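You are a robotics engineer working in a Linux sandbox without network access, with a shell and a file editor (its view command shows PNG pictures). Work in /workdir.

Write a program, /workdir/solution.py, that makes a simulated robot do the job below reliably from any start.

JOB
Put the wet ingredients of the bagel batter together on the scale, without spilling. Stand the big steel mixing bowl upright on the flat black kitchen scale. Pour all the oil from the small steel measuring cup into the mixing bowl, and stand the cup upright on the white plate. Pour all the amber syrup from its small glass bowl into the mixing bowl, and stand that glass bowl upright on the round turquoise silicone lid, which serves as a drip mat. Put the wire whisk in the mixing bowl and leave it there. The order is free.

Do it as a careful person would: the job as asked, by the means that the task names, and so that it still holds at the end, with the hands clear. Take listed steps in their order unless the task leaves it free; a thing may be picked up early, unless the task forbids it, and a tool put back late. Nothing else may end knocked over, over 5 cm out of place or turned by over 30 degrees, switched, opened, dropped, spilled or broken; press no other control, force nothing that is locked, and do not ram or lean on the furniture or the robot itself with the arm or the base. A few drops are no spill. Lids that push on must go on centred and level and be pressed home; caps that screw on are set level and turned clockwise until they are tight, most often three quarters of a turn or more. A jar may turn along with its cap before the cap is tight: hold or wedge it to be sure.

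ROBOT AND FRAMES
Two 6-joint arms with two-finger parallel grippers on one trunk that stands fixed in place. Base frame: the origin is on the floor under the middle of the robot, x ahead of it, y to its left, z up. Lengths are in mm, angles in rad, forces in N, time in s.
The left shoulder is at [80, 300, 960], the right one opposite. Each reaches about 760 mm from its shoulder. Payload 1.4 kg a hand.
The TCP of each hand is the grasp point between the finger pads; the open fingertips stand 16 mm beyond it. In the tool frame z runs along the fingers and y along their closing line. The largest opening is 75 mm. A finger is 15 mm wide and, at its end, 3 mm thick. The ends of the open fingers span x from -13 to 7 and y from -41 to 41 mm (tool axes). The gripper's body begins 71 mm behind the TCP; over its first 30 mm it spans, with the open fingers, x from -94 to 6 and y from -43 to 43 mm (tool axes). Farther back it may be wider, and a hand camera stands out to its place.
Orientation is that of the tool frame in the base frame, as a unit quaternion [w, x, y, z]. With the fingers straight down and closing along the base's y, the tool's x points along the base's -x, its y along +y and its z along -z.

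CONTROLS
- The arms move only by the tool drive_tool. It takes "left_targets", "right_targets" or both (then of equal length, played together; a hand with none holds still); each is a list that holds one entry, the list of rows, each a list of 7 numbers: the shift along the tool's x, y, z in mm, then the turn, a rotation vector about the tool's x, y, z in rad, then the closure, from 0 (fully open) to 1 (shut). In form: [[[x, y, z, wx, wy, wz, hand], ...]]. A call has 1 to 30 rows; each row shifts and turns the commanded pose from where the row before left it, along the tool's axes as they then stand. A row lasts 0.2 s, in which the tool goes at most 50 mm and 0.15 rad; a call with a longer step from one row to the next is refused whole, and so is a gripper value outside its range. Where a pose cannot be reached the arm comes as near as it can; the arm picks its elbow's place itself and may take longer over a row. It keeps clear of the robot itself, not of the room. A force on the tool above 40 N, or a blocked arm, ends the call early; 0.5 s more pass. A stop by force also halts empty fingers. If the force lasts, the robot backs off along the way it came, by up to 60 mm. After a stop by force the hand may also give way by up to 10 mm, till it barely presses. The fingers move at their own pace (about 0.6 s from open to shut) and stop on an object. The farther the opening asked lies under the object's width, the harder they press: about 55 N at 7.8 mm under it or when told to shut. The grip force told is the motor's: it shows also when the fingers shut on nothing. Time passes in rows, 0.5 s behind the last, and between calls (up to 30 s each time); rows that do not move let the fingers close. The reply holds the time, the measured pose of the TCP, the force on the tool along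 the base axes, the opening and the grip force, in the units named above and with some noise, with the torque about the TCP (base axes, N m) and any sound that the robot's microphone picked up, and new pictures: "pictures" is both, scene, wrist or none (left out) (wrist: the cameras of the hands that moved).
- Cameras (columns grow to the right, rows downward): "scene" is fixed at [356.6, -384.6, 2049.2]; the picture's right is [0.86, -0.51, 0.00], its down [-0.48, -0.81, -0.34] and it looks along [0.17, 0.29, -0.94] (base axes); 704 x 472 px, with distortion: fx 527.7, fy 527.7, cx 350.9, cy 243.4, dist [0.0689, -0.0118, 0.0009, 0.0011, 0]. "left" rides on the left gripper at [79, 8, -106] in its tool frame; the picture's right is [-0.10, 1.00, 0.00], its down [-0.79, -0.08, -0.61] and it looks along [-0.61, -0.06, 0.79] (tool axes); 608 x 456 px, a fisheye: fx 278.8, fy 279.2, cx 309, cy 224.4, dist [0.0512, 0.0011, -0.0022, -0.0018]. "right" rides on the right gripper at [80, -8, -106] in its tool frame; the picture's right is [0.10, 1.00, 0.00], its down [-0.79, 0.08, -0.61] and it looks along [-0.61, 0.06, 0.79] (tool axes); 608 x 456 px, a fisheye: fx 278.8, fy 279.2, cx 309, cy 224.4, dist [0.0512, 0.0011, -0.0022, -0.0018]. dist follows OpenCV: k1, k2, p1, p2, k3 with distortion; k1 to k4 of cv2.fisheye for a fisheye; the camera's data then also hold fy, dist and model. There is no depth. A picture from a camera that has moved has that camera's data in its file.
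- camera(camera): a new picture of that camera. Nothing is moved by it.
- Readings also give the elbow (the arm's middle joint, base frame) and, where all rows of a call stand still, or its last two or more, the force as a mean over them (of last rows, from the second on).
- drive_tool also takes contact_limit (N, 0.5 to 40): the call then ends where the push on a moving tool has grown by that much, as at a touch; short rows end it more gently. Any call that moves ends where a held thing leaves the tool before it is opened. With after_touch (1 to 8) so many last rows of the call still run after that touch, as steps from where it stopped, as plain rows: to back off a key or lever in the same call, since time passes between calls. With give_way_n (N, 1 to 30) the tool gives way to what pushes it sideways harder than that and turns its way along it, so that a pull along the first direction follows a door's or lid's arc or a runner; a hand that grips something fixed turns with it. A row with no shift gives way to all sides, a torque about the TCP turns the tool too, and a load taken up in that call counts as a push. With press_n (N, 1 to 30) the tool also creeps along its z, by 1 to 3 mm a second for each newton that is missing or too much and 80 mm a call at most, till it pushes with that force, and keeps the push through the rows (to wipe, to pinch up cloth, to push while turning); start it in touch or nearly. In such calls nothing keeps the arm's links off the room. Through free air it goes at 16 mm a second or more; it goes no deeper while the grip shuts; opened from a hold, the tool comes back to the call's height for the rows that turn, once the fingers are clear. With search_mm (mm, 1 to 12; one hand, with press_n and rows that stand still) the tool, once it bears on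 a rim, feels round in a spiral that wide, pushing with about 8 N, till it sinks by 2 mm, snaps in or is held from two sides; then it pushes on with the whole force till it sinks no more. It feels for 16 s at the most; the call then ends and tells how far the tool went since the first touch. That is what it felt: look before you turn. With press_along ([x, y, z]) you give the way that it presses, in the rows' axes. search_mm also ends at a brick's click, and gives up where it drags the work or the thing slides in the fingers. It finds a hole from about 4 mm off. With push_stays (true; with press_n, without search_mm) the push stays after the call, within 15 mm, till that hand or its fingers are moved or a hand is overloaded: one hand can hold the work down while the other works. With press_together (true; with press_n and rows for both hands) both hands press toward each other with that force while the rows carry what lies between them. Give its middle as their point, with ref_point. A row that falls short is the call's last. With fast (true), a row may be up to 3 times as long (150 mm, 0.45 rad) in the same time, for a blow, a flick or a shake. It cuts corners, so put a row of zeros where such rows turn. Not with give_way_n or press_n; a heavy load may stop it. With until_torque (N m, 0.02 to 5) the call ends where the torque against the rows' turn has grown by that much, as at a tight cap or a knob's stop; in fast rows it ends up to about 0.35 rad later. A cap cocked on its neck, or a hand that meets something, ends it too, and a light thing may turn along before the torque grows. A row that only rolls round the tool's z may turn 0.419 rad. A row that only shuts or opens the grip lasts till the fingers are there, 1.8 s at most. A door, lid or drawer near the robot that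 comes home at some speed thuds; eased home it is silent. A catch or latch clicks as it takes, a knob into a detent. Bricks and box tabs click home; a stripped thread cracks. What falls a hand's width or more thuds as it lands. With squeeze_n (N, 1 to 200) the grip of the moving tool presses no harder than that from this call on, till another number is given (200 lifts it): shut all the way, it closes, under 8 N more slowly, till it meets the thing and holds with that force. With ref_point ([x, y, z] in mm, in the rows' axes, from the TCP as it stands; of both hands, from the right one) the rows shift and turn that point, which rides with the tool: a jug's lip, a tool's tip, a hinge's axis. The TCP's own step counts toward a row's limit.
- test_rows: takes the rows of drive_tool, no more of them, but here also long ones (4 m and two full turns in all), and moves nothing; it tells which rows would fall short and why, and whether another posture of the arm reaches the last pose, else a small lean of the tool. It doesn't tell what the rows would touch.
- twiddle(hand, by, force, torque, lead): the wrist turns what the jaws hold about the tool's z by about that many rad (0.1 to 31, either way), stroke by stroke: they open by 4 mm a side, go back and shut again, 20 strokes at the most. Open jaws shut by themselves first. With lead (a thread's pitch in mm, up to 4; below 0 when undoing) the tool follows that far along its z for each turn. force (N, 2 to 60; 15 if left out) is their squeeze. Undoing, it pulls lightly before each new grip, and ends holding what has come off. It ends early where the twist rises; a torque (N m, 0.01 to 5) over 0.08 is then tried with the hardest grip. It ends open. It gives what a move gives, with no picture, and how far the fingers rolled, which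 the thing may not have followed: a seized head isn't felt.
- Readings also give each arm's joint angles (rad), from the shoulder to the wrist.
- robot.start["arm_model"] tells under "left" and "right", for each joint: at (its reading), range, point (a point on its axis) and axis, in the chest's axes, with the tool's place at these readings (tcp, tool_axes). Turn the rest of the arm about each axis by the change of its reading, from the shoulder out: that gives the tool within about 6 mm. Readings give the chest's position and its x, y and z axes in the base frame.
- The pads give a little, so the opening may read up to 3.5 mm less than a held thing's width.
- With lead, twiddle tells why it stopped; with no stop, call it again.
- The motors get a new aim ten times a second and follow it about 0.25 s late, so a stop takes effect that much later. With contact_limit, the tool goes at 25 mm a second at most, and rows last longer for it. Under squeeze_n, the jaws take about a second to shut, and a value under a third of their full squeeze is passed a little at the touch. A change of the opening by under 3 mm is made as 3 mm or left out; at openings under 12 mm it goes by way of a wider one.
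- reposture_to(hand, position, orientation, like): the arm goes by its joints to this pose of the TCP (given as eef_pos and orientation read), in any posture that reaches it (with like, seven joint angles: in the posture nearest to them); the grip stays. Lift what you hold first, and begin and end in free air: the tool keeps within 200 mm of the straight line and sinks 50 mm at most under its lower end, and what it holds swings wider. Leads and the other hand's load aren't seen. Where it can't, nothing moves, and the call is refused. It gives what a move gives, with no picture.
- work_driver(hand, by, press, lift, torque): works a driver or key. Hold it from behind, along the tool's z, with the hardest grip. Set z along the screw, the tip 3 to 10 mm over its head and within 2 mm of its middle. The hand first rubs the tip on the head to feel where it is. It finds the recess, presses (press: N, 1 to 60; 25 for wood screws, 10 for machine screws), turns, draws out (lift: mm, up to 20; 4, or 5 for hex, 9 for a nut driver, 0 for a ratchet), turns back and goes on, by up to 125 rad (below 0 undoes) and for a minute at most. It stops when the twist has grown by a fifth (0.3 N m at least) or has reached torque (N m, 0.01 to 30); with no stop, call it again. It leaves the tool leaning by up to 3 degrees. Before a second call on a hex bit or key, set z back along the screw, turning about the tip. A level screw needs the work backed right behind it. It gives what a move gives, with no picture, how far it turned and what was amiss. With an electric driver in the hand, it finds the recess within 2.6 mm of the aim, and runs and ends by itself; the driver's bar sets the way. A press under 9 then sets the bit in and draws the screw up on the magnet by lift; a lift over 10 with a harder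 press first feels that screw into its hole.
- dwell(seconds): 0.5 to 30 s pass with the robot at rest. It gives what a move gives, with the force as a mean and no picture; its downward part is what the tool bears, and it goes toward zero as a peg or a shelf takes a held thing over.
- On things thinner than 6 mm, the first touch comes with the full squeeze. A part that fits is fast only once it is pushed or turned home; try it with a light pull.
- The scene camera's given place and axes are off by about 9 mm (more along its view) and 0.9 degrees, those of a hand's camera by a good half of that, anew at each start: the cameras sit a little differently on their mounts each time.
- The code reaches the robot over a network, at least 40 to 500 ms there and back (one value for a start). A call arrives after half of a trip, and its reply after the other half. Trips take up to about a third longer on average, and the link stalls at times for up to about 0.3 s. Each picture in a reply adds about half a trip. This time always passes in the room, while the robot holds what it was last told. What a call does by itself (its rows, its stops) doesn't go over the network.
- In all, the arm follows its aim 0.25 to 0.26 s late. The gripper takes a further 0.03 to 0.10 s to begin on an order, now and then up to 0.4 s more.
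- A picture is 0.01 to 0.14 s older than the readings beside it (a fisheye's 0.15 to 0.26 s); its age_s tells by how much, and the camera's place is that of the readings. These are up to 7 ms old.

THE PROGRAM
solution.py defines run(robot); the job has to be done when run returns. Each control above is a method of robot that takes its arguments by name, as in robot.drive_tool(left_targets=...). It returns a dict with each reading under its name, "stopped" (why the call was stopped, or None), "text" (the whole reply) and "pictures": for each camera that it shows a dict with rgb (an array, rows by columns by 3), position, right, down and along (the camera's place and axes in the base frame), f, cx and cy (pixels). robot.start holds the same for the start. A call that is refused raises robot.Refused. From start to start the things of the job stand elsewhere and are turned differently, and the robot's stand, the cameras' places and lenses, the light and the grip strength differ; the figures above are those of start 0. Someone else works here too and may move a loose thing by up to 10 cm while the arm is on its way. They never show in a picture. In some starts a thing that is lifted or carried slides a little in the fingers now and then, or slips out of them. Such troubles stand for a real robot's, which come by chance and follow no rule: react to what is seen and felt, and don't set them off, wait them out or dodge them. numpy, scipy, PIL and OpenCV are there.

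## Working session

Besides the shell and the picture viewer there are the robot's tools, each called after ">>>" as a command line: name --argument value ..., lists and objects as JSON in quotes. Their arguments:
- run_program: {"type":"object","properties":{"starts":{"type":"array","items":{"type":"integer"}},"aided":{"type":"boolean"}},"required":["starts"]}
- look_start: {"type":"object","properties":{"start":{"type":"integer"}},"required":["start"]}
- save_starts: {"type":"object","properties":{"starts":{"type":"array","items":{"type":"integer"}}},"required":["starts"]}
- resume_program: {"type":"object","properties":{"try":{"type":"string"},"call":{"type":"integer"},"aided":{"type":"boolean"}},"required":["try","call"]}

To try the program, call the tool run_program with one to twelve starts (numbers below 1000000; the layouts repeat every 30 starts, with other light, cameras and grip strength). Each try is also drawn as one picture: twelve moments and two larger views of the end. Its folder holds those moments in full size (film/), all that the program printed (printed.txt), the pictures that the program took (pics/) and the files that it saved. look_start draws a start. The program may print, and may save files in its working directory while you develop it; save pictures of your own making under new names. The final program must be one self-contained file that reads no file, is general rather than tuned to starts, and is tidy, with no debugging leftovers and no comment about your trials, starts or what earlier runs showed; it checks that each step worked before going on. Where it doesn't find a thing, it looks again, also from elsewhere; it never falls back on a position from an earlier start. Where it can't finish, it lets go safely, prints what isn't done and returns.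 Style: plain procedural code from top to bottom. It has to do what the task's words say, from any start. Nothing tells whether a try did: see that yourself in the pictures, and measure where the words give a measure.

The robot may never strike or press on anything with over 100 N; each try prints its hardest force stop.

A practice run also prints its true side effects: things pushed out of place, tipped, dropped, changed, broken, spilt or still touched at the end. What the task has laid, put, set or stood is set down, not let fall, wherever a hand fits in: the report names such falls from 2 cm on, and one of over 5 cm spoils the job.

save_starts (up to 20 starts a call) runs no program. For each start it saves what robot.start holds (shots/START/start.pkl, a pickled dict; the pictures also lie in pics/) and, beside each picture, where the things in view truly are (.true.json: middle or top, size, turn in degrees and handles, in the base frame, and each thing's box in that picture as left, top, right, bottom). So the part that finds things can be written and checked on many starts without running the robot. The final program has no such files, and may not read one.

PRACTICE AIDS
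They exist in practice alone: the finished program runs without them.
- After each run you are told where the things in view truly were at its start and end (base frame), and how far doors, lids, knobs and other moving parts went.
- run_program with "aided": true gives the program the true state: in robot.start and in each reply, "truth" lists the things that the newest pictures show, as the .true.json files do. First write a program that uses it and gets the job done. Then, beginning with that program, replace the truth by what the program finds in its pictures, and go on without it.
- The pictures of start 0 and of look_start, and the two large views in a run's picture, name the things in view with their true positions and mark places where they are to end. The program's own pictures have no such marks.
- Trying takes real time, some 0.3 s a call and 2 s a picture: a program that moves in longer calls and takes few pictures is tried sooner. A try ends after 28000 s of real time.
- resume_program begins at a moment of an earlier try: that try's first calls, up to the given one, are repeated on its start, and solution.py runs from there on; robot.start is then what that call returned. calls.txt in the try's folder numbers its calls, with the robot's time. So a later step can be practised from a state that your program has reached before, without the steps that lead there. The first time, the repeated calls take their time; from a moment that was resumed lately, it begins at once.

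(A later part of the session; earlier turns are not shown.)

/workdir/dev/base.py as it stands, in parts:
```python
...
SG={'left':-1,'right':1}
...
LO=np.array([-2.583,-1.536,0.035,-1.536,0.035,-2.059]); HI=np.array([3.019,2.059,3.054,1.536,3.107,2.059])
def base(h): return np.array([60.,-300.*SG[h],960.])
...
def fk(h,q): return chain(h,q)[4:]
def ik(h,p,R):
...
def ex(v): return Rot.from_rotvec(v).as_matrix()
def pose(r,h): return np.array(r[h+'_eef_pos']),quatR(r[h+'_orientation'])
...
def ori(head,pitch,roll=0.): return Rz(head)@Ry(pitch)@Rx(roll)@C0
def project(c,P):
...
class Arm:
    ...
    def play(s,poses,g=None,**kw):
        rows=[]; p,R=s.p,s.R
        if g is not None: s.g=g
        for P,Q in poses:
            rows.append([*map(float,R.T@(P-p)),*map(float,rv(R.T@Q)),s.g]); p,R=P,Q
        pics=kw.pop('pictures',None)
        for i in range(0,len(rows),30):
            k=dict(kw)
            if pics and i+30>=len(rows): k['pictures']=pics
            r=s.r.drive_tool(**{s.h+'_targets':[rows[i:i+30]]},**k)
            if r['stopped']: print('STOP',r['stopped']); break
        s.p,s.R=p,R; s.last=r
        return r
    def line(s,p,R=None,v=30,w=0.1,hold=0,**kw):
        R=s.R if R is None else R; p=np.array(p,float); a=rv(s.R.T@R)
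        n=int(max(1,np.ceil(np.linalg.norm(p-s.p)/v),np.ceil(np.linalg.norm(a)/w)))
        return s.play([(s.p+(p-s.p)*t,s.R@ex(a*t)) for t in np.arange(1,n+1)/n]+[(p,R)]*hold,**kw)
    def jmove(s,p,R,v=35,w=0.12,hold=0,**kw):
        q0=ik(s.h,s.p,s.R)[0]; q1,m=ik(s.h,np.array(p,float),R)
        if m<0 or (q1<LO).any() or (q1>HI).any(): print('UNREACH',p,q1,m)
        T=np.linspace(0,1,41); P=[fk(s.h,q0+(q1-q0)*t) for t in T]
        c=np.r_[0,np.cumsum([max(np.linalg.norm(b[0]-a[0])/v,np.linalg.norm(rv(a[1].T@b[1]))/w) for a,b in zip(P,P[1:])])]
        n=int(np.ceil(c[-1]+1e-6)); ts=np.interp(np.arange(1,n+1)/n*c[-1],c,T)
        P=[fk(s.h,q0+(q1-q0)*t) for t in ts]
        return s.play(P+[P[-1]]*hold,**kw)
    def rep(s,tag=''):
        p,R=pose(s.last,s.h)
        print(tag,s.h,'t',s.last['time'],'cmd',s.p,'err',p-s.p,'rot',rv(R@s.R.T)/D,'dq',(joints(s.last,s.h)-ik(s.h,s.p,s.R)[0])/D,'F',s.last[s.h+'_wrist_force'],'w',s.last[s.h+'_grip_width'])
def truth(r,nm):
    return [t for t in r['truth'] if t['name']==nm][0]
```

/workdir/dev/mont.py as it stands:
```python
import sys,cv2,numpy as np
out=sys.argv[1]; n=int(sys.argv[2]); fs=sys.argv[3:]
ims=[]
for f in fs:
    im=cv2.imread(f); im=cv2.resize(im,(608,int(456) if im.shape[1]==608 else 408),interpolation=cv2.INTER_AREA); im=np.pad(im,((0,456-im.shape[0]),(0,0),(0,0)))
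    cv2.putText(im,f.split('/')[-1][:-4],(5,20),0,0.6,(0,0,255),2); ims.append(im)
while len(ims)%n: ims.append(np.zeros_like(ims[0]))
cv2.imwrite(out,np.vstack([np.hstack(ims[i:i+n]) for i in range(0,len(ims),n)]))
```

View /workdir/dev/z.png

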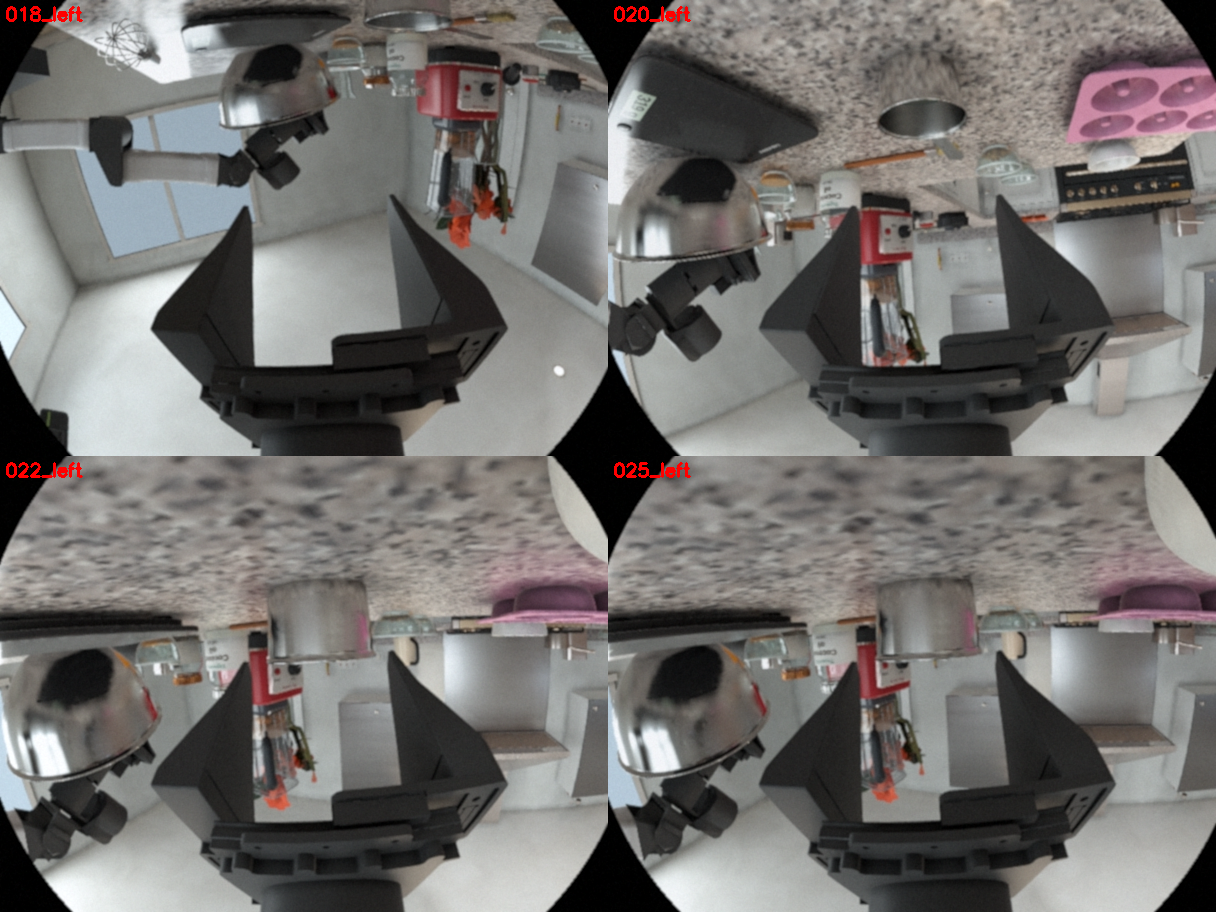

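```bash
cd /workdir; cat > dev/e1.py <<'E'
import pickle
def run(robot):
    L=Arm(robot,'left'); A=Arm(robot,'right')
    log=[]
    def shot(a,tag):
        r=robot.camera(camera=a.h); log.append((tag,dict(a.last),r))
    A.line(A.p+[0,0,230]); L.line(L.p+[0,0,200])
    S=np.array(truth(robot.start,'glass syrup bowl')['centre'])
    hd=np.arctan2(S[1]+300,S[0]-60); u=np.array([np.cos(hd),np.sin(hd),0])
    A.jmove(S-u*220+[0,0,240],ori(hd,50*D),hold=2); A.rep('a'); shot(A,'a')
    L.jmove([420,20,1130],ori(-80*D,52*D),hold=2); L.rep('side'); shot(L,'side')
    A.jmove(S-u*60+[0,0,130],ori(hd,35*D),hold=2); A.rep('b'); shot(A,'b')
    A.jmove(S-u*10+[0,0,80],ori(hd,30*D),hold=2); A.rep('c'); shot(A,'c')
    A.jmove(S-u*10+[0,0,50],ori(hd,22*D),hold=2); A.rep('d'); shot(A,'d')
    L.jmove([560,-30,1040],ori(-80*D,50*D),hold=2); L.rep('side'); shot(L,'side')
    L.jmove([460,60,1100],ori(-60*D,60*D),hold=2); L.rep('side'); shot(L,'side')
    L.jmove([400,300,1100],ori(0*D,60*D),hold=2); L.rep('side'); shot(L,'side')
    A.jmove(S-u*40+[0,0,50],ori(hd-45*D,25*D),hold=2); A.rep('e'); shot(A,'e')
    A.line(A.p+[-70,40,0],ori(hd-70*D,25*D),hold=2); A.rep('f'); shot(A,'f')
    robot.camera(camera='scene')
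    pickle.dump(log,open('log.pkl','wb'))
E
cat dev/base.py dev/e1.py > solution.py
```

```text
(no output)
```

>>> run_program --starts '[19]' --aided true

```text
start 19: the program ran to its end; ended at 29 s after 23 calls; force stops 0; side effects: syrup bowl tipped; teal lid was pushed out of place; scale is still touched; picture: runs/004_start19/film.png
truly, at the start (base frame, mm): steel mixing bowl middle [500.0, -418.0, 972.0], turned 97.0 degrees; kitchen scale pan top [628.0, -60.0, 928.0], turned -90.0 degrees; measuring cup middle [732.0, 160.0, 936.0], turned 0.0 degrees; side plate middle [473.0, 290.0, 920.0], turned -107.0 degrees; glass syrup bowl middle [705.0, -206.0, 935.0], turned 1.0 degrees; silicone cup lid middle [720.0, -350.0, 920.0], turned -90.0 degrees; whisk middle [440.0, -50.0, 937.0], turned 90.0 degrees; baking unit top drawer middle [609.0, 250.0, 723.0], slid to 0.0 (shut 0.0, open 380.0); bowl cupboard drawer middle [609.0, -375.0, 734.0], slid to 0.0 (shut 0.0, open 380.0)
truly, at the end (base frame, mm): steel mixing bowl middle [673.0, -422.0, 972.0], turned -45.0 degrees; kitchen scale pan top [634.0, -24.0, 928.0], turned -99.0 degrees; measuring cup middle [732.0, 160.0, 936.0], turned 0.0 degrees; side plate middle [473.0, 290.0, 920.0], turned -107.0 degrees; glass syrup bowl middle [692.0, -277.0, 942.0], turned 7.0 degrees; silicone cup lid middle [798.0, -444.0, 920.0], turned -48.0 degrees; whisk middle [440.0, -50.0, 937.0], turned 90.0 degrees; kitchen scale tare button middle [523.0, -61.0, 929.0], slid to -0.0 (shut 0.0, open 2.0); kitchen scale middle [617.0, -21.0, 919.0], turned -99.0 degrees; bowl cupboard drawer middle [609.0, -375.0, 734.0], slid to 0.0 (shut 0.0, open 380.0); seed mix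 jar middle [910.0, -215.0, 959.0], turned -90.0 degrees; lid middle [910.0, -215.0, 1004.0], turned -90.0 degrees; egg middle [890.0, -407.0, 936.0], turned -175.0 degrees; coconut oil jar middle [910.0, -100.0, 971.0], turned -90.0 degrees; egg bowl middle [904.0, -400.0, 935.0], turned -72.0 degrees; lid middle [910.0, -100.0, 1029.0], turned -90.0 degrees
truly, parts that move: baking unit top drawer slides from 0 (shut) to 380 (open) mm: 0 at the start, 0 to 0 on the way, 0 at the end; bowl cupboard drawer slides from 0 (shut) to 380 (open) mm: 0 at the start, 0 to 0 on the way, 0 at the end; kitchen scale tare button slides from 0 (shut) to 2 (open) mm: -0 at the start, -0 to -0 on the way, -0 at the end
UNREACH [ 487.3  -237.73 1175.  ] [0.14 0.6  0.24 1.61 1.57 0.  ] -0.8127071297046768
a right t 7.0 cmd [ 486.85 -237.79 1174.33] err [  -0.95    0.19 -107.33] rot [-0.21  1.23  0.09] dq [  0.02 -23.37  64.73 -40.18   0.01  -0.11] F [4.0, 0.0, 1.9] w 75.2
UNREACH [420, 20, 1130] [ 0.55  0.73  0.24  1.69  1.09 -0.73] -13.558662278463203
side left t 10.8 cmd [ 412.27   24.74 1119.92] err [ -2.77   4.36 -44.12] rot [ 0.42 -0.45  0.55] dq [ -0.09 -17.97  43.02 -25.22   0.66   0.22] F [-3.4, 2.2, -2.6] w 75.2
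b right t 13.2 cmd [ 645.63 -214.65 1065.  ] err [  3.87  11.05 -77.1 ] rot [ 0.87 -2.95  1.63] dq [  0.7   -2.89  24.37 -24.56  -0.91  -0.17] F [-0.8, 2.1, 3.5] w 74.8
c right t 15.0 cmd [ 695.1  -207.44 1015.  ] err [ -1.5    4.54 -73.7 ] rot [ 0.1  -1.15  0.86] dq [  0.3    0.13  17.43 -18.62  -0.62  -0.4 ] F [-9.5, -0.8, 7.2] w 75.2
d right t 16.6 cmd [ 695.1  -207.44  985.  ] err [ -5.2    4.24 -27.1 ] rot [ 0.3  -0.38  1.16] dq [ 0.19  0.4   5.94 -6.79 -1.02 -0.17] F [-11.5, -0.8, 29.2] w 75.2
UNREACH [560, -30, 1040] [ 0.49  1.03  0.24  1.4   1.04 -0.78] -65.40476747577839
side left t 18.8 cmd [ 510.56   -3.83 1006.1 ] err [ -4.96   0.23 -45.2 ] rot [ 0.51 -0.04  0.22] dq [  0.41 -13.46  36.14 -22.66   0.7    0.43] F [-5.7, 1.9, -2.3] w 75.2
UNREACH [460, 60, 1100] [ 0.49  0.79  0.24  1.66  1.3  -0.5 ] -12.370956965134837
side left t 20.7 cmd [ 452.25   64.13 1091.28] err [ -0.05  -1.53 -53.48] rot [ 0.05  0.19 -0.54] dq [  0.16 -16.09  42.33 -26.13  -0.22  -0.43] F [4.9, -3.0, 1.5] w 75.2
side left t 23.7 cmd [ 400.  300. 1100.] err [ -0.3  -1.3 -49.8] rot [ 0.04  0.34 -0.58] dq [  0.17  -3.48  15.45 -11.56  -0.1   -0.4 ] F [3.3, -1.3, 2.3] w 75.2
e right t 26.3 cmd [ 665.42 -211.77  985.  ] err [ 15.58 -40.93 -13.7 ] rot [-3.18 -7.5  -3.48] dq [ -3.21  -1.77  13.4  -22.86   3.02  -6.51] F [-4.2, -9.4, 13.9] w 75.2
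f right t 28.1 cmd [ 595.42 -171.77  985.  ] err [ 26.58 -59.73   2.5 ] rot [ -3.51 -14.4   -5.28] dq [ -5.24  -0.89   4.92 -19.75   9.11  -4.35] F [0.4, -12.3, 18.1] w 75.2
```

```bash
cd /workdir; python3 - <<'E'
import pickle
log=pickle.load(open('runs/004_start19/log.pkl','rb'))
for tag,r,c in log[:3]:
    print(tag,r['stopped']); print(r['text']); print([k for k in r if k not in ('text',)]); print()
log=pickle.load(open('runs/003_start2/log.pkl','rb'))
print(log[0][1]['text'])
E
```

```text
a None
time: 7.0
left_eef_pos: [293.6, 375.4, 1035.0]
left_orientation: [0.007, 0.005, 1.0, -0.002]
left_wrist_force: [-3.2, -1.7, -2.1]
left_mean force: [-3.2, -1.61, -2.81]
left_ft_torque: [0.04, -0.04, 0.05]
left_grip_width: 75.2
left_gripper_force: 0.1
left_joint angles: [-0.267, 0.068, 0.0, 1.534, 1.529, 1.564, -0.278]
left_elbow: [96.1, 309.8, 1223.0]
right_eef_pos: [485.9, -237.6, 1067.0]
right_orientation: [0.331, -0.069, 0.941, 0.024]
right_wrist_force: [4.0, 0.0, 1.9]
right_mean force: [4.65, 0.63, 2.15]
right_ft_torque: [0.01, 0.01, 0.01]
right_grip_width: 75.2
right_gripper_force: 0.0
right_joint angles: [0.145, 0.19, 0.0, 1.37, 0.904, 1.571, -0.002]
right_elbow: [129.2, -289.8, 1219.1]
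right joints allow a turn about the tool's z of: [2.094, -2.094]
chest position: [-0.0, -0.0, 960.0]
chest axes: [[1.0, 0.0, 0.0], [0.0, 1.0, 0.0], [0.0, 0.0, 1.0]]
['stopped', 'time', 'left_eef_pos', 'left_orientation', 'left_wrist_force', 'left_mean force', 'left_ft_torque', 'left_grip_width', 'left_gripper_force', 'left_joint angles', 'left_elbow', 'right_eef_pos', 'right_orientation', 'right_wrist_force', 'right_mean force', 'right_ft_torque', 'right_grip_width', 'right_gripper_force', 'right_joint angles', 'right_elbow', "right joints allow a turn about the tool's z of", 'chest position', 'chest axes', 'truth', 'pictures']

side None
time: 10.8
left_eef_pos: [409.5, 29.1, 1075.8]
left_orientation: [0.251, 0.606, 0.727, -0.203]
left_wrist_force: [-3.4, 2.2, -2.6]
left_mean force: [-4.57, 2.28, -2.42]
left_ft_torque: [0.03, 0.04, 0.03]
left_grip_width: 75.2
left_gripper_force: 0.0
left_joint angles: [0.548, 0.419, 0.0, 0.991, 1.251, 1.103, -0.724]
left_elbow: [169.0, 233.9, 1201.0]
right_eef_pos: [485.8, -237.7, 1067.0]
right_orientation: [0.331, -0.069, 0.941, 0.024]
right_wrist_force: [3.5, 0.6, 1.7]
right_mean force: [3.24, 0.55, 1.89]
right_ft_torque: [0.01, 0.02, 0.01]
right_grip_width: 75.2
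right_gripper_force: 0.0
right_joint angles: [0.145, 0.19, 0.0, 1.37, 0.904, 1.571, -0.002]
right_elbow: [129.2, -289.8, 1219.1]
left joints allow a turn about the tool's z of: [1.222, -2.793]
chest position: [-0.0, -0.0, 960.0]
chest axes: [[1.0, 0.0, 0.0], [0.0, 1.0, 0.0], [0.0, 0.0, 1.0]]
['stopped', 'time', 'left_eef_pos', 'left_orientation', 'left_wrist_force', 'left_mean force', 'left_ft_torque', 'left_grip_width', 'left_gripper_force', 'left_joint angles', 'left_elbow', 'right_eef_pos', 'right_orientation', 'right_wrist_force', 'right_mean force', 'right_ft_torque', 'right_grip_width', 'right_gripper_force', 'right_joint angles', 'right_elbow', "left joints allow a turn about the tool's z of", 'chest position', 'chest axes', 'truth', 'pictures']

b None
time: 13.2
left_eef_pos: [409.5, 29.0, 1075.8]
left_orientation: [0.251, 0.606, 0.727, -0.203]
left_wrist_force: [-3.0, 2.1, -2.1]
left_mean force: [-3.75, 2.04, -2.43]
left_ft_torque: [0.04, 0.06, 0.08]
left_grip_width: 75.2
left_gripper_force: 0.1
left_joint angles: [0.548, 0.419, 0.0, 0.991, 1.251, 1.103, -0.724]
left_elbow: [169.0, 233.9, 1201.0]
right_eef_pos: [649.5, -203.6, 987.9]
right_orientation: [0.483, -0.074, 0.871, 0.045]
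right_wrist_force: [-0.8, 2.1, 3.5]
right_mean force: [-0.47, 1.44, 3.98]
right_ft_torque: [-0.22, 0.13, -0.07]
right_grip_width: 74.8
right_gripper_force: 0.2
right_joint angles: [0.157, 0.586, 0.0, 1.333, 0.209, 1.555, -0.003]
right_elbow: [224.0, -274.0, 1180.0]
right joints allow a turn about the tool's z of: [2.094, -2.094]
chest position: [-0.0, 0.1, 960.0]
chest axes: [[1.0, 0.0, 0.0001], [0.0, 1.0, -0.0001], [-0.0001, 0.0001, 1.0]]
['stopped', 'time', 'left_eef_pos', 'left_orientation', 'left_wrist_force', 'left_mean force', 'left_ft_torque', 'left_grip_width', 'left_gripper_force', 'left_joint angles', 'left_elbow', 'right_eef_pos', 'right_orientation', 'right_wrist_force', 'right_mean force', 'right_ft_torque', 'right_grip_width', 'right_gripper_force', 'right_joint angles', 'right_elbow', "right joints allow a turn about the tool's z of", 'chest position', 'chest axes', 'truth', 'pictures']

time: 8.9
left_eef_pos: [305.5, 300.9, 884.6]
left_orientation: [0.0, 0.0, 1.0, -0.001]
left_wrist_force: [0.1, -0.4, 0.2]
left_mean force: [0.43, 0.29, -0.01]
left_ft_torque: [-0.02, -0.05, 0.02]
left_grip_width: 74.9
left_gripper_force: 0.1
left_joint angles: [-0.003, 0.138, 0.0, 2.065, 0.937, 1.569, -0.005]
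left_elbow: [116.1, 300.0, 1221.0]
right_eef_pos: [572.9, -288.2, 1111.5]
right_orientation: [0.351, -0.012, 0.936, 0.0]
right_wrist_force: [-2.5, -0.5, -0.5]
right_mean force: [-3.87, -0.08, -1.05]
right_ft_torque: [-0.05, -0.1, 0.0]
right_grip_width: 74.9
right_gripper_force: 0.0
right_joint angles: [0.024, 0.773, 0.0, 0.283, 1.367, 1.578, -0.003]
right_elbow: [264.1, -295.0, 1149.1]
right joints allow a turn about the tool's z of: [2.094, -2.094]
chest position: [-0.0, 0.1, 960.0]
chest axes: [[1.0, 0.0, 0.0], [0.0, 1.0, 0.0], [0.0, 0.0, 1.0]]
```

```bash
cd /workdir; python3 - <<'E'
s=open('dev/base.py').read()
s=s.replace("""        for P,Q in poses:
            rows.append""","""        for P,Q in poses:
            q,m=ik(s.h,P,Q)
            if m<-0.5 or (q<LO-.002).any() or (q>HI+.002).any(): raise Exception(f'UNREACH {s.h} {P} {q} {m}')
            rows.append""")
s=s.replace("""        if m<0 or (q1<LO).any() or (q1>HI).any(): print('UNREACH',p,q1,m)
""","""        if m<0 or (q1<LO).any() or (q1>HI).any(): print('UNREACH',p,q1,m)
        q1=np.clip(q1,LO+.01,HI-.01); q1[2]=max(q1[2],0.3)
""")
s=s.replace("""    def rep(s""","""    def rise(s):
        q=ik(s.h,s.p,s.R)[0]; 
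        if s.p[2]<1000: s.line([s.p[0],s.p[1],1020.])
        q=ik(s.h,s.p,s.R)[0]; q[1:4]=[-0.15,1.25,1.35]; s.jmove(*fk(s.h,q))
    def rep(s""")
open('dev/base.py','w').write(s)
s=open('dev/e1.py').read()
s=s.replace("A.line(A.p+[0,0,230]); L.line(L.p+[0,0,200])","A.rise(); L.rise(); A.rep(); L.rep()")
s=s.replace("A.jmove(S-u*220+[0,0,240]","A.jmove(S-u*230+[0,0,240]")
open('dev/e1.py','w').write(s)
E
cat dev/base.py dev/e1.py > solution.py
```

```text
(no output)
```

>>> run_program --starts '[19]' --aided true

```text
start 19: the program crashed; ended at 0 s after 0 calls; force stops 0; side effects: none; picture: runs/005_start19/film.png
truly, at the start (base frame, mm): steel mixing bowl middle [500.0, -418.0, 972.0], turned 97.0 degrees; kitchen scale pan top [628.0, -60.0, 928.0], turned -90.0 degrees; measuring cup middle [732.0, 160.0, 936.0], turned 0.0 degrees; side plate middle [473.0, 290.0, 920.0], turned -107.0 degrees; glass syrup bowl middle [705.0, -206.0, 935.0], turned 1.0 degrees; silicone cup lid middle [720.0, -350.0, 920.0], turned -90.0 degrees; whisk middle [440.0, -50.0, 937.0], turned 90.0 degrees; baking unit top drawer middle [609.0, 250.0, 723.0], slid to 0.0 (shut 0.0, open 380.0); bowl cupboard drawer middle [609.0, -375.0, 734.0], slid to 0.0 (shut 0.0, open 380.0)
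truly, at the end (base frame, mm): steel mixing bowl middle [500.0, -418.0, 972.0], turned 97.0 degrees; kitchen scale pan top [628.0, -60.0, 928.0], turned -90.0 degrees; measuring cup middle [732.0, 160.0, 936.0], turned 0.0 degrees; side plate middle [473.0, 290.0, 920.0], turned -107.0 degrees; glass syrup bowl middle [705.0, -206.0, 935.0], turned 1.0 degrees; silicone cup lid middle [720.0, -350.0, 920.0], turned -90.0 degrees; whisk middle [440.0, -50.0, 937.0], turned 90.0 degrees; baking unit top drawer middle [609.0, 250.0, 723.0], slid to 0.0 (shut 0.0, open 380.0); bowl cupboard drawer middle [609.0, -375.0, 734.0], slid to 0.0 (shut 0.0, open 380.0)
truly, parts that move: baking unit top drawer slides from 0 (shut) to 380 (open) mm: 0 at the start, 0 to 0 on the way, 0 at the end; bowl cupboard drawer slides from 0 (shut) to 380 (open) mm: 0 at the start, 0 to 0 on the way, 0 at the end
Traceback (most recent call last):
  File "solution.py", line 107, in run
    A.rise(); L.rise(); A.rep(); L.rep()
    ~~~~~~^^
  File "solution.py", line 94, in rise
    if s.p[2]<1000: s.line([s.p[0],s.p[1],1020.])
                    ~~~~~~^^^^^^^^^^^^^^^^^^^^^^^
  File "solution.py", line 82, in line
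    return s.play([(s.p+(p-s.p)*t,s.R@ex(a*t)) for t in np.arange(1,n+1)/n]+[(p,R)]*hold,**kw)
           ~~~~~~^^^^^^^^^^^^^^^^^^^^^^^^^^^^^^^^^^^^^^^^^^^^^^^^^^^^^^^^^^^^^^^^^^^^^^^^^^^^^
  File "solution.py", line 69, in play
    if m<-0.5 or (q<LO-.002).any() or (q>HI+.002).any(): raise Exception(f'UNREACH {s.h} {P} {q} {m}')
                                                         ^^^^^^^^^^^^^^^^^^^^^^^^^^^^^^^^^^^^^^^^^^^^^
Exception: UNREACH right [ 253.1 -588.3 1020. ] [-0.88  0.42  1.15  1.57  1.57 -0.88] 52.925728503467326
```

```bash
cd /workdir; python3 - <<'E'
s=open('dev/base.py').read()
a=s.index("    def rise(s)"); b=s.index("    def rep(s")
s=s[:a]+"""    def rise(s):
        q=ik(s.h,s.p,s.R)[0]; q[1:4]=[-0.45,1.45,1.2]; s.jmove(*fk(s.h,q))
"""+s[b:]
open('dev/base.py','w').write(s)
E
cat dev/base.py dev/e1.py > solution.py
cat > dev/fake.py <<'E'
import pickle,sys,json,runpy,numpy as np
sys.path.insert(0,'/workdir/dev')
from base import *
class Fake:
    def __init__(s,n):
        s.start=pickle.load(open(f'/workdir/shots/{n}/start.pkl','rb')); s.start['truth']=json.load(open(f'/workdir/shots/{n}/pics/000_scene.true.json'))['things']
        s.cur=dict(s.start); s.P={h:pose(s.start,h) for h in SG}
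    def drive_tool(s,**k):
        for h in SG:
            if h+'_targets' in k:
                p,R=s.P[h]
                for r in k[h+'_targets'][0]:
                    assert np.linalg.norm(r[:3])<=50 and np.linalg.norm(r[3:6])<=0.15,r
                    p=p+R@r[:3]; R=R@ex(r[3:6])
                s.P[h]=p,R; q=Rot.from_matrix(R).as_quat(); s.cur[h+'_eef_pos']=list(p); s.cur[h+'_orientation']=[q[3],*q[:3]]
                j=ik(h,p,R)[0]; s.cur[h+'_joint angles']=[j[0],j[1],0,*j[2:]]
        return dict(s.cur)
    def camera(s,**k): return dict(s.cur)
    def dwell(s,**k): return dict(s.cur)
if __name__=='__main__':
    import os; os.chdir('/tmp'); runpy.run_path('/workdir/solution.py')['run'](Fake(int(sys.argv[1])))
E
python3 dev/fake.py 19 | cut -c1-90
```

```text
 right t 0.0 cmd [ 196.64 -519.88 1216.56] err [0. 0. 0.] rot [-0. -0.  0.] dq [ 0.  0.  0
 left t 0.0 cmd [ 296.49  376.68 1204.93] err [0. 0. 0.] rot [0. 0. 0.] dq [0. 0. 0. 0. 0.
a right t 0.0 cmd [ 477.4  -239.17 1175.  ] err [0. 0. 0.] rot [-0.  0.  0.] dq [ 0.  0.  
UNREACH [420, 20, 1130] [ 0.55  0.73  0.24  1.69  1.09 -0.73] -13.558662278463203
side left t 0.0 cmd [ 441.26    6.98 1119.03] err [ 0. -0.  0.] rot [ 0.  0. -0.] dq [-0. 
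b right t 0.0 cmd [ 645.63 -214.65 1065.  ] err [0. 0. 0.] rot [0. 0. 0.] dq [-0.  0. -0. 
c right t 0.0 cmd [ 695.1  -207.44 1015.  ] err [0. 0. 0.] rot [ 0.  0. -0.] dq [-0.  0. -
d right t 0.0 cmd [ 695.1  -207.44  985.  ] err [0. 0. 0.] rot [0. 0. 0.] dq [-0.  0.  0. 
UNREACH [560, -30, 1040] [ 0.49  1.03  0.24  1.4   1.04 -0.78] -65.40476747577839
side left t 0.0 cmd [505.31  -1.05 988.66] err [ 0. -0.  0.] rot [ 0.  0. -0.] dq [ 0.  0.
UNREACH [460, 60, 1100] [ 0.49  0.79  0.24  1.66  1.3  -0.5 ] -12.370956965134837
side left t 0.0 cmd [ 475.79   51.59 1085.89] err [ 0. -0.  0.] rot [ 0.  0. -0.] dq [ 0. 
side left t 0.0 cmd [ 400.  300. 1100.] err [0. 0. 0.] rot [ 0. -0. -0.] dq [-0.  0.  0.  
e right t 0.0 cmd [ 665.42 -211.77  985.  ] err [0. 0. 0.] rot [ 0. -0.  0.] dq [-0.  0.  Traceback (most recent call last):
  File "/workdir/dev/fake.py", line 21, in <module>
    import os; os.chdir('/tmp'); runpy.run_path('/workdir/solution.py')['run'](Fake(int(sys.argv[1])))
                                 ~~~~~~~~~~~~~~~~~~~~~~~~~~~~~~~~~~~~~~~~~~~~~^^^^^^^^^^^^^^^^^^^^^^^^
  File "/workdir/solution.py", line 117, in run
    A.line(A.p+[-70,40,0],ori(hd-70*D,25*D),hold=2); A.rep('f'); shot(A,'f')
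    ~~~~~~^^^^^^^^^^^^^^^^^^^^^^^^^^^^^^^^^^^^^^^^^
  File "/workdir/solution.py", line 82, in line
    return s.play([(s.p+(p-s.p)*t,s.R@ex(a*t)) for t in np.arange(1,n+1)/n]+[(p,R)]*hold,**kw)
           ~~~~~~^^^^^^^^^^^^^^^^^^^^^^^^^^^^^^^^^^^^^^^^^^^^^^^^^^^^^^^^^^^^^^^^^^^^^^^^^^^^^
  File "/workdir/solution.py", line 69, in play
    if m<-0.5 or (q<LO-.002).any() or (q>HI+.002).any(): raise Exception(f'UNREACH {s.h} {P} {q} {m}')
                                                         ^^^^^^^^^^^^^^^^^^^^^^^^^^^^^^^^^^^^^^^^^^^^^
Exception: UNREACH right [ 609.42 -179.77  985.  ] [0.45 1.17 0.24 1.46 2.69 1.27] -15.328958977695038
```

```bash
cd /workdir; python3 - <<'E'
s=open('dev/e1.py').read()
s=s.replace("L.jmove([560,-30,1040],ori(-80*D,50*D)","L.jmove([520,-20,1050],ori(-75*D,40*D)")
s=s.replace("    A.line(A.p+[-70,40,0],ori(hd-70*D,25*D),hold=2); A.rep('f'); shot(A,'f')\n","    A.jmove([600,-200,1010],ori(hd-60*D,25*D),hold=2); A.rep('f'); shot(A,'f')\n")
s=s.replace("A.jmove(S-u*40+[0,0,50],ori(hd-45*D,25*D)","A.jmove(S-u*40+[0,0,65],ori(hd-45*D,25*D)")
open('dev/e1.py','w').write(s)
E
cat dev/base.py dev/e1.py > solution.py; python3 dev/fake.py 19 | cut -c1-90 | tail -4
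```

```text
side left t 0.0 cmd [ 475.79   51.59 1085.89] err [ 0. -0.  0.] rot [-0.  0. -0.] dq [-0. 
side left t 0.0 cmd [ 400.  300. 1100.] err [0. 0. 0.] rot [-0.  0. -0.] dq [-0.  0. -0. -
e right t 0.0 cmd [ 665.42 -211.77 1000.  ] err [0. 0. 0.] rot [ 0. -0.  0.] dq [-0.  0.  
f right t 0.0 cmd [ 600. -200. 1010.] err [0. 0. 0.] rot [0. 0. 0.] dq [-0. -0.  0. -0. -0
```

>>> run_program --starts '[19]' --aided true

```text
start 19: the program ran to its end; ended at 30 s after 23 calls; force stops 0; side effects: none; picture: runs/006_start19/film.png
truly, at the start (base frame, mm): steel mixing bowl middle [500.0, -418.0, 972.0], turned 97.0 degrees; kitchen scale pan top [628.0, -60.0, 928.0], turned -90.0 degrees; measuring cup middle [732.0, 160.0, 936.0], turned 0.0 degrees; side plate middle [473.0, 290.0, 920.0], turned -107.0 degrees; glass syrup bowl middle [705.0, -206.0, 935.0], turned 1.0 degrees; silicone cup lid middle [720.0, -350.0, 920.0], turned -90.0 degrees; whisk middle [440.0, -50.0, 937.0], turned 90.0 degrees; baking unit top drawer middle [609.0, 250.0, 723.0], slid to 0.0 (shut 0.0, open 380.0); bowl cupboard drawer middle [609.0, -375.0, 734.0], slid to 0.0 (shut 0.0, open 380.0)
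truly, at the end (base frame, mm): steel mixing bowl middle [500.0, -418.0, 972.0], turned 97.0 degrees; kitchen scale pan top [628.0, -60.0, 928.0], turned -90.0 degrees; measuring cup middle [732.0, 160.0, 936.0], turned 0.0 degrees; side plate middle [473.0, 290.0, 920.0], turned -107.0 degrees; glass syrup bowl middle [705.0, -206.0, 935.0], turned 0.0 degrees; silicone cup lid middle [720.0, -350.0, 920.0], turned -90.0 degrees; whisk middle [440.0, -50.0, 937.0], turned 90.0 degrees; kitchen scale tare button middle [524.0, -115.0, 929.0], slid to -0.0 (shut 0.0, open 2.0); kitchen scale middle [610.0, -60.0, 919.0], turned -90.0 degrees; lid middle [910.0, -215.0, 1004.0], turned -90.0 degrees; seed mix jar middle [910.0, -215.0, 959.0], turned -90.0 degrees; bowl cupboard drawer middle [609.0, -375.0, 734.0], slid to 0.0 (shut 0.0, open 380.0); lid middle [910.0, -100.0, 1029.0], turned -90.0 degrees; coconut oil jar middle [910.0, -100.0, 971.0], turned -90.0 degrees; egg middle [870.0, -392.0, 936.0], turned 167.0 degrees; egg bowl middle [885.0, -390.0, 935.0], turned -90.0 degrees
truly, parts that move: baking unit top drawer slides from 0 (shut) to 380 (open) mm: 0 at the start, 0 to 0 on the way, 0 at the end; bowl cupboard drawer slides from 0 (shut) to 380 (open) mm: 0 at the start, 0 to 0 on the way, 0 at the end; kitchen scale tare button slides from 0 (shut) to 2 (open) mm: -0 at the start, -0 to -0 on the way, -0 at the end
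 right t 2.8 cmd [ 196.64 -519.88 1216.56] err [ 2.46 -1.52 -1.96] rot [ 0.25 -0.04  0.33] dq [-0.12  0.29  0.34 -0.46 -0.45 -0.06] F [-0.6, 0.3, -0.1] w 75.2
 left t 5.4 cmd [ 296.49  376.68 1204.93] err [ 2.51  1.72 -3.53] rot [-0.22  0.34 -0.07] dq [-0.51  0.29  0.63 -0.57 -0.41 -0.22] F [-1.1, -0.1, -5.9] w 75.2
a right t 9.0 cmd [ 477.4  -239.17 1175.  ] err [ 0.7  -1.63  3.6 ] rot [ 0.11 -0.61 -0.09] dq [-0.21  0.4  -1.31  0.37  0.01 -0.11] F [-2.1, -0.7, -2.0] w 75.2
UNREACH [420, 20, 1130] [ 0.55  0.73  0.24  1.69  1.09 -0.73] -13.558662278463203
side left t 13.0 cmd [ 441.26    6.98 1119.03] err [ 8.34 -1.78  2.67] rot [-1.23 -1.84  0.53] dq [-0.26 -2.96  6.19 -5.61  0.14  0.28] F [-0.5, 0.0, -1.7] w 75.2
b right t 15.4 cmd [ 645.63 -214.65 1065.  ] err [-0.53 -2.55  8.4 ] rot [-0.07 -0.19 -0.19] dq [-0.21  0.26 -2.21  1.85  0.01 -0.11] F [-2.9, 0.4, 0.0] w 75.2
c right t 17.2 cmd [ 695.1  -207.44 1015.  ] err [-1.3  -2.66  3.6 ] rot [-0.06  0.49 -0.23] dq [-0.21  0.13 -1.3   1.66  0.01  0.11] F [-7.2, -1.3, -1.8] w 75.2
d right t 18.8 cmd [ 695.1  -207.44  985.  ] err [ 4.4  -2.26 -2.4 ] rot [-0.16 -0.12 -0.25] dq [-0.21  1.03 -1.16 -0.08  0.13 -0.11] F [6.8, 1.2, 0.6] w 75.2
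side left t 20.7 cmd [ 520.  -20. 1050.] err [-1.9 -0.4 -4.1] rot [ 0.83  0.17 -0.05] dq [ 0.31 -0.5   1.6  -0.45  0.71 -0.18] F [8.0, -4.2, 3.6] w 75.2
UNREACH [460, 60, 1100] [ 0.49  0.79  0.24  1.66  1.3  -0.5 ] -12.370956965134837
side left t 22.7 cmd [ 475.79   51.59 1085.89] err [ 4.11 -2.09 -4.19] rot [-0.55 -0.62 -0.21] dq [-0.13 -3.32  7.79 -5.21 -0.45 -0.2 ] F [4.5, -1.8, 3.2] w 75.2
side left t 25.7 cmd [ 400.  300. 1100.] err [ 0.2 -1.4 -2.6] rot [-0.04  0.45 -0.72] dq [ 0.17  0.3   0.15  0.07 -0.27 -0.4 ] F [2.8, 0.4, 3.1] w 75.2
e right t 28.2 cmd [ 665.42 -211.77 1000.  ] err [-0.82 -0.63  6.1 ] rot [ 0.25 -0.32  0.17] dq [-0.12 -0.65 -0.17  0.47 -0.19 -0.09] F [-8.0, -3.0, -2.5] w 75.2
f right t 30.0 cmd [ 600. -200. 1010.] err [ 0.4 -1.5 -2.4] rot [0.26 0.35 0.2 ] dq [-0.25 -0.43  1.14 -1.04 -0.5  -0.54] F [-0.8, -1.4, -0.6] w 75.2
```

```bash
cd /workdir; sed -i 's/im=cv2.imread(f);/im=cv2.imread(f); im=im[::-1,::-1].copy() if im.shape[1]==608 else im;/' dev/mont.py; P=runs/006_start19/pics; ls $P/*.png; python3 dev/mont.py dev/z.png 3 $(ls $P/*.png | tail -n +5 | head -9)
```

```text
runs/006_start19/pics/000_left.png
runs/006_start19/pics/000_right.png
runs/006_start19/pics/000_scene.png
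runs/006_start19/pics/005_right.png
runs/006_start19/pics/008_left.png
runs/006_start19/pics/010_right.png
runs/006_start19/pics/012_right.png
runs/006_start19/pics/015_right.png
runs/006_start19/pics/017_left.png
runs/006_start19/pics/019_left.png
runs/006_start19/pics/022_left.png
runs/006_start19/pics/024_right.png
runs/006_start19/pics/026_right.png
runs/006_start19/pics/027_scene.png
```

View /workdir/dev/z.png

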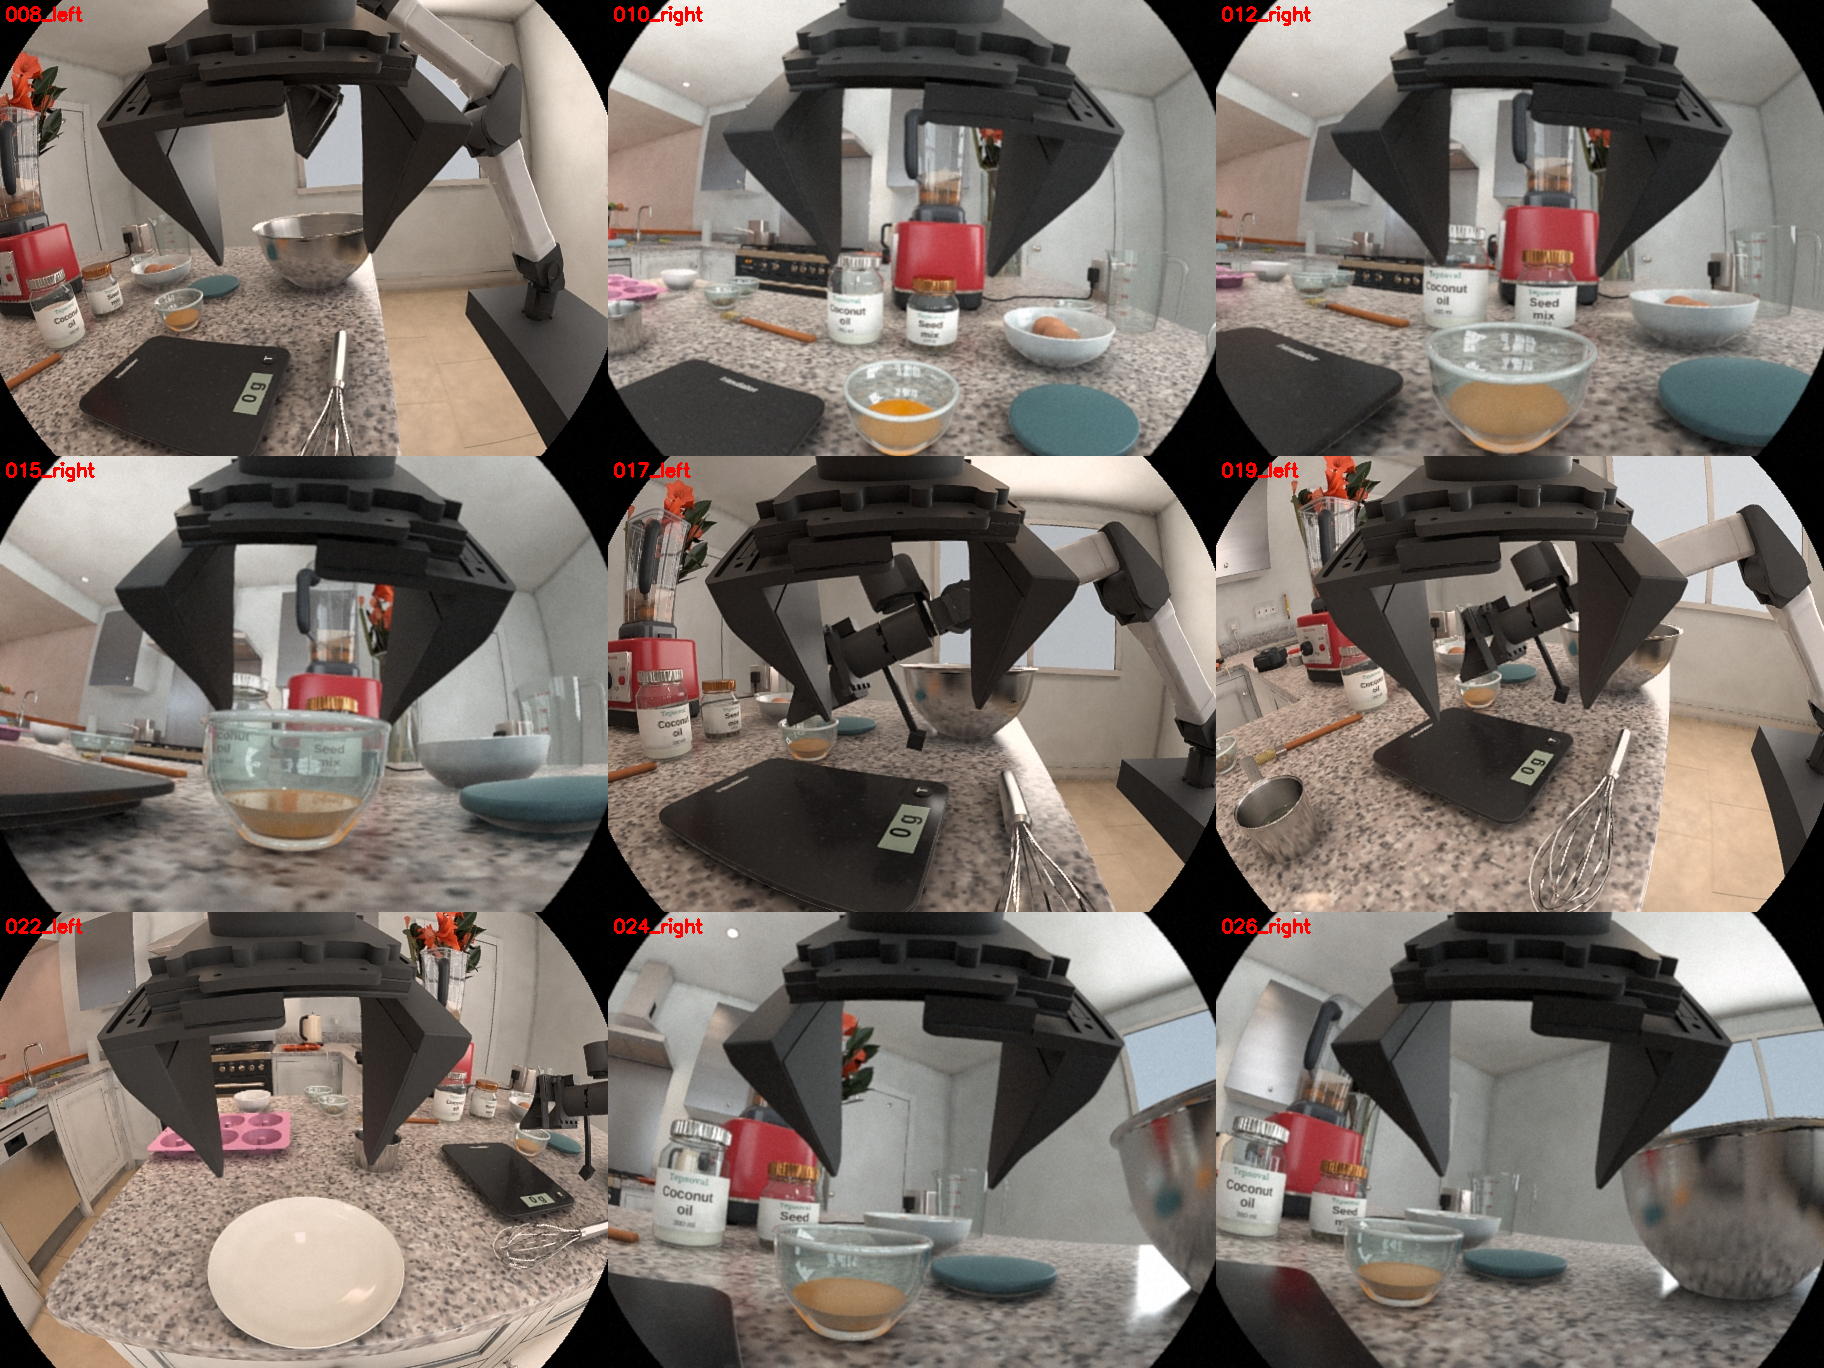

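```bash
cd /workdir; cat > dev/rect.py <<'E'
import sys,json; sys.path.insert(0,'/workdir/dev')
from base import *
def load(f):
    c=json.load(open(f+'.json')); c={k:(np.array(v) if isinstance(v,list) else v) for k,v in c.items()}; c['rgb']=cv2.imread(f+'.png')[:,:,::-1].copy(); return c
def side(c,C,w,h,k,grid=10,n=None):
    C=np.array(C,float)
    if n is None: n=C-c['position']; n[2]=0; n/=np.linalg.norm(n)
    e=np.array([n[1],-n[0],0])
    a,b=np.meshgrid(np.arange(-w,w,1/k),np.arange(h,-h,-1/k)); P=C+a[...,None]*e+b[...,None]*[0,0,1]
    uv=project(c,P).astype(np.float32); im=cv2.remap(c['rgb'],uv[...,0],uv[...,1],cv2.INTER_CUBIC)[:,:,::-1].copy()
    for x in range(-w,w+1,grid):
        for y in range(-h,h+1,grid): cv2.circle(im,(int((x+w)*k),int((y+h)*k)),1,(0,0,255) if x and y else (0,255,0),-1)
    return im
if __name__=='__main__':
    P='runs/006_start19/pics/'
    a=side(load(P+'015_right'),[705,-206,935],60,40,5)
    b=side(load(P+'017_left'),[500,-418,972],150,100,2)
    c=side(load(P+'017_left'),[630,-217,1030],200,130,3)
    d=side(load('runs/003_start2/pics/025_left'),[688.5,60,936],60,40,5)
    cv2.imwrite('dev/z.png',np.vstack([np.hstack([a,d]),c]))
E
python3 dev/rect.py; python3 - <<'E'
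import pickle
log=pickle.load(open('/workdir/runs/006_start19/log.pkl','rb'))
for tag,r,c in log[4:6]: print(tag,r['right_eef_pos'],r['right_orientation'],{k:v['position'] for k,v in c['pictures'].items()})
E
```

```text
d [699.5, -209.7, 982.6] [0.559, -0.059, 0.827, 0.038] {'right': array([ 574.6, -236. ,  948.5])}
side [699.4, -209.7, 982.5] [0.559, -0.059, 0.827, 0.038] {'left': array([ 490.8,  109.7, 1055.8])}
```

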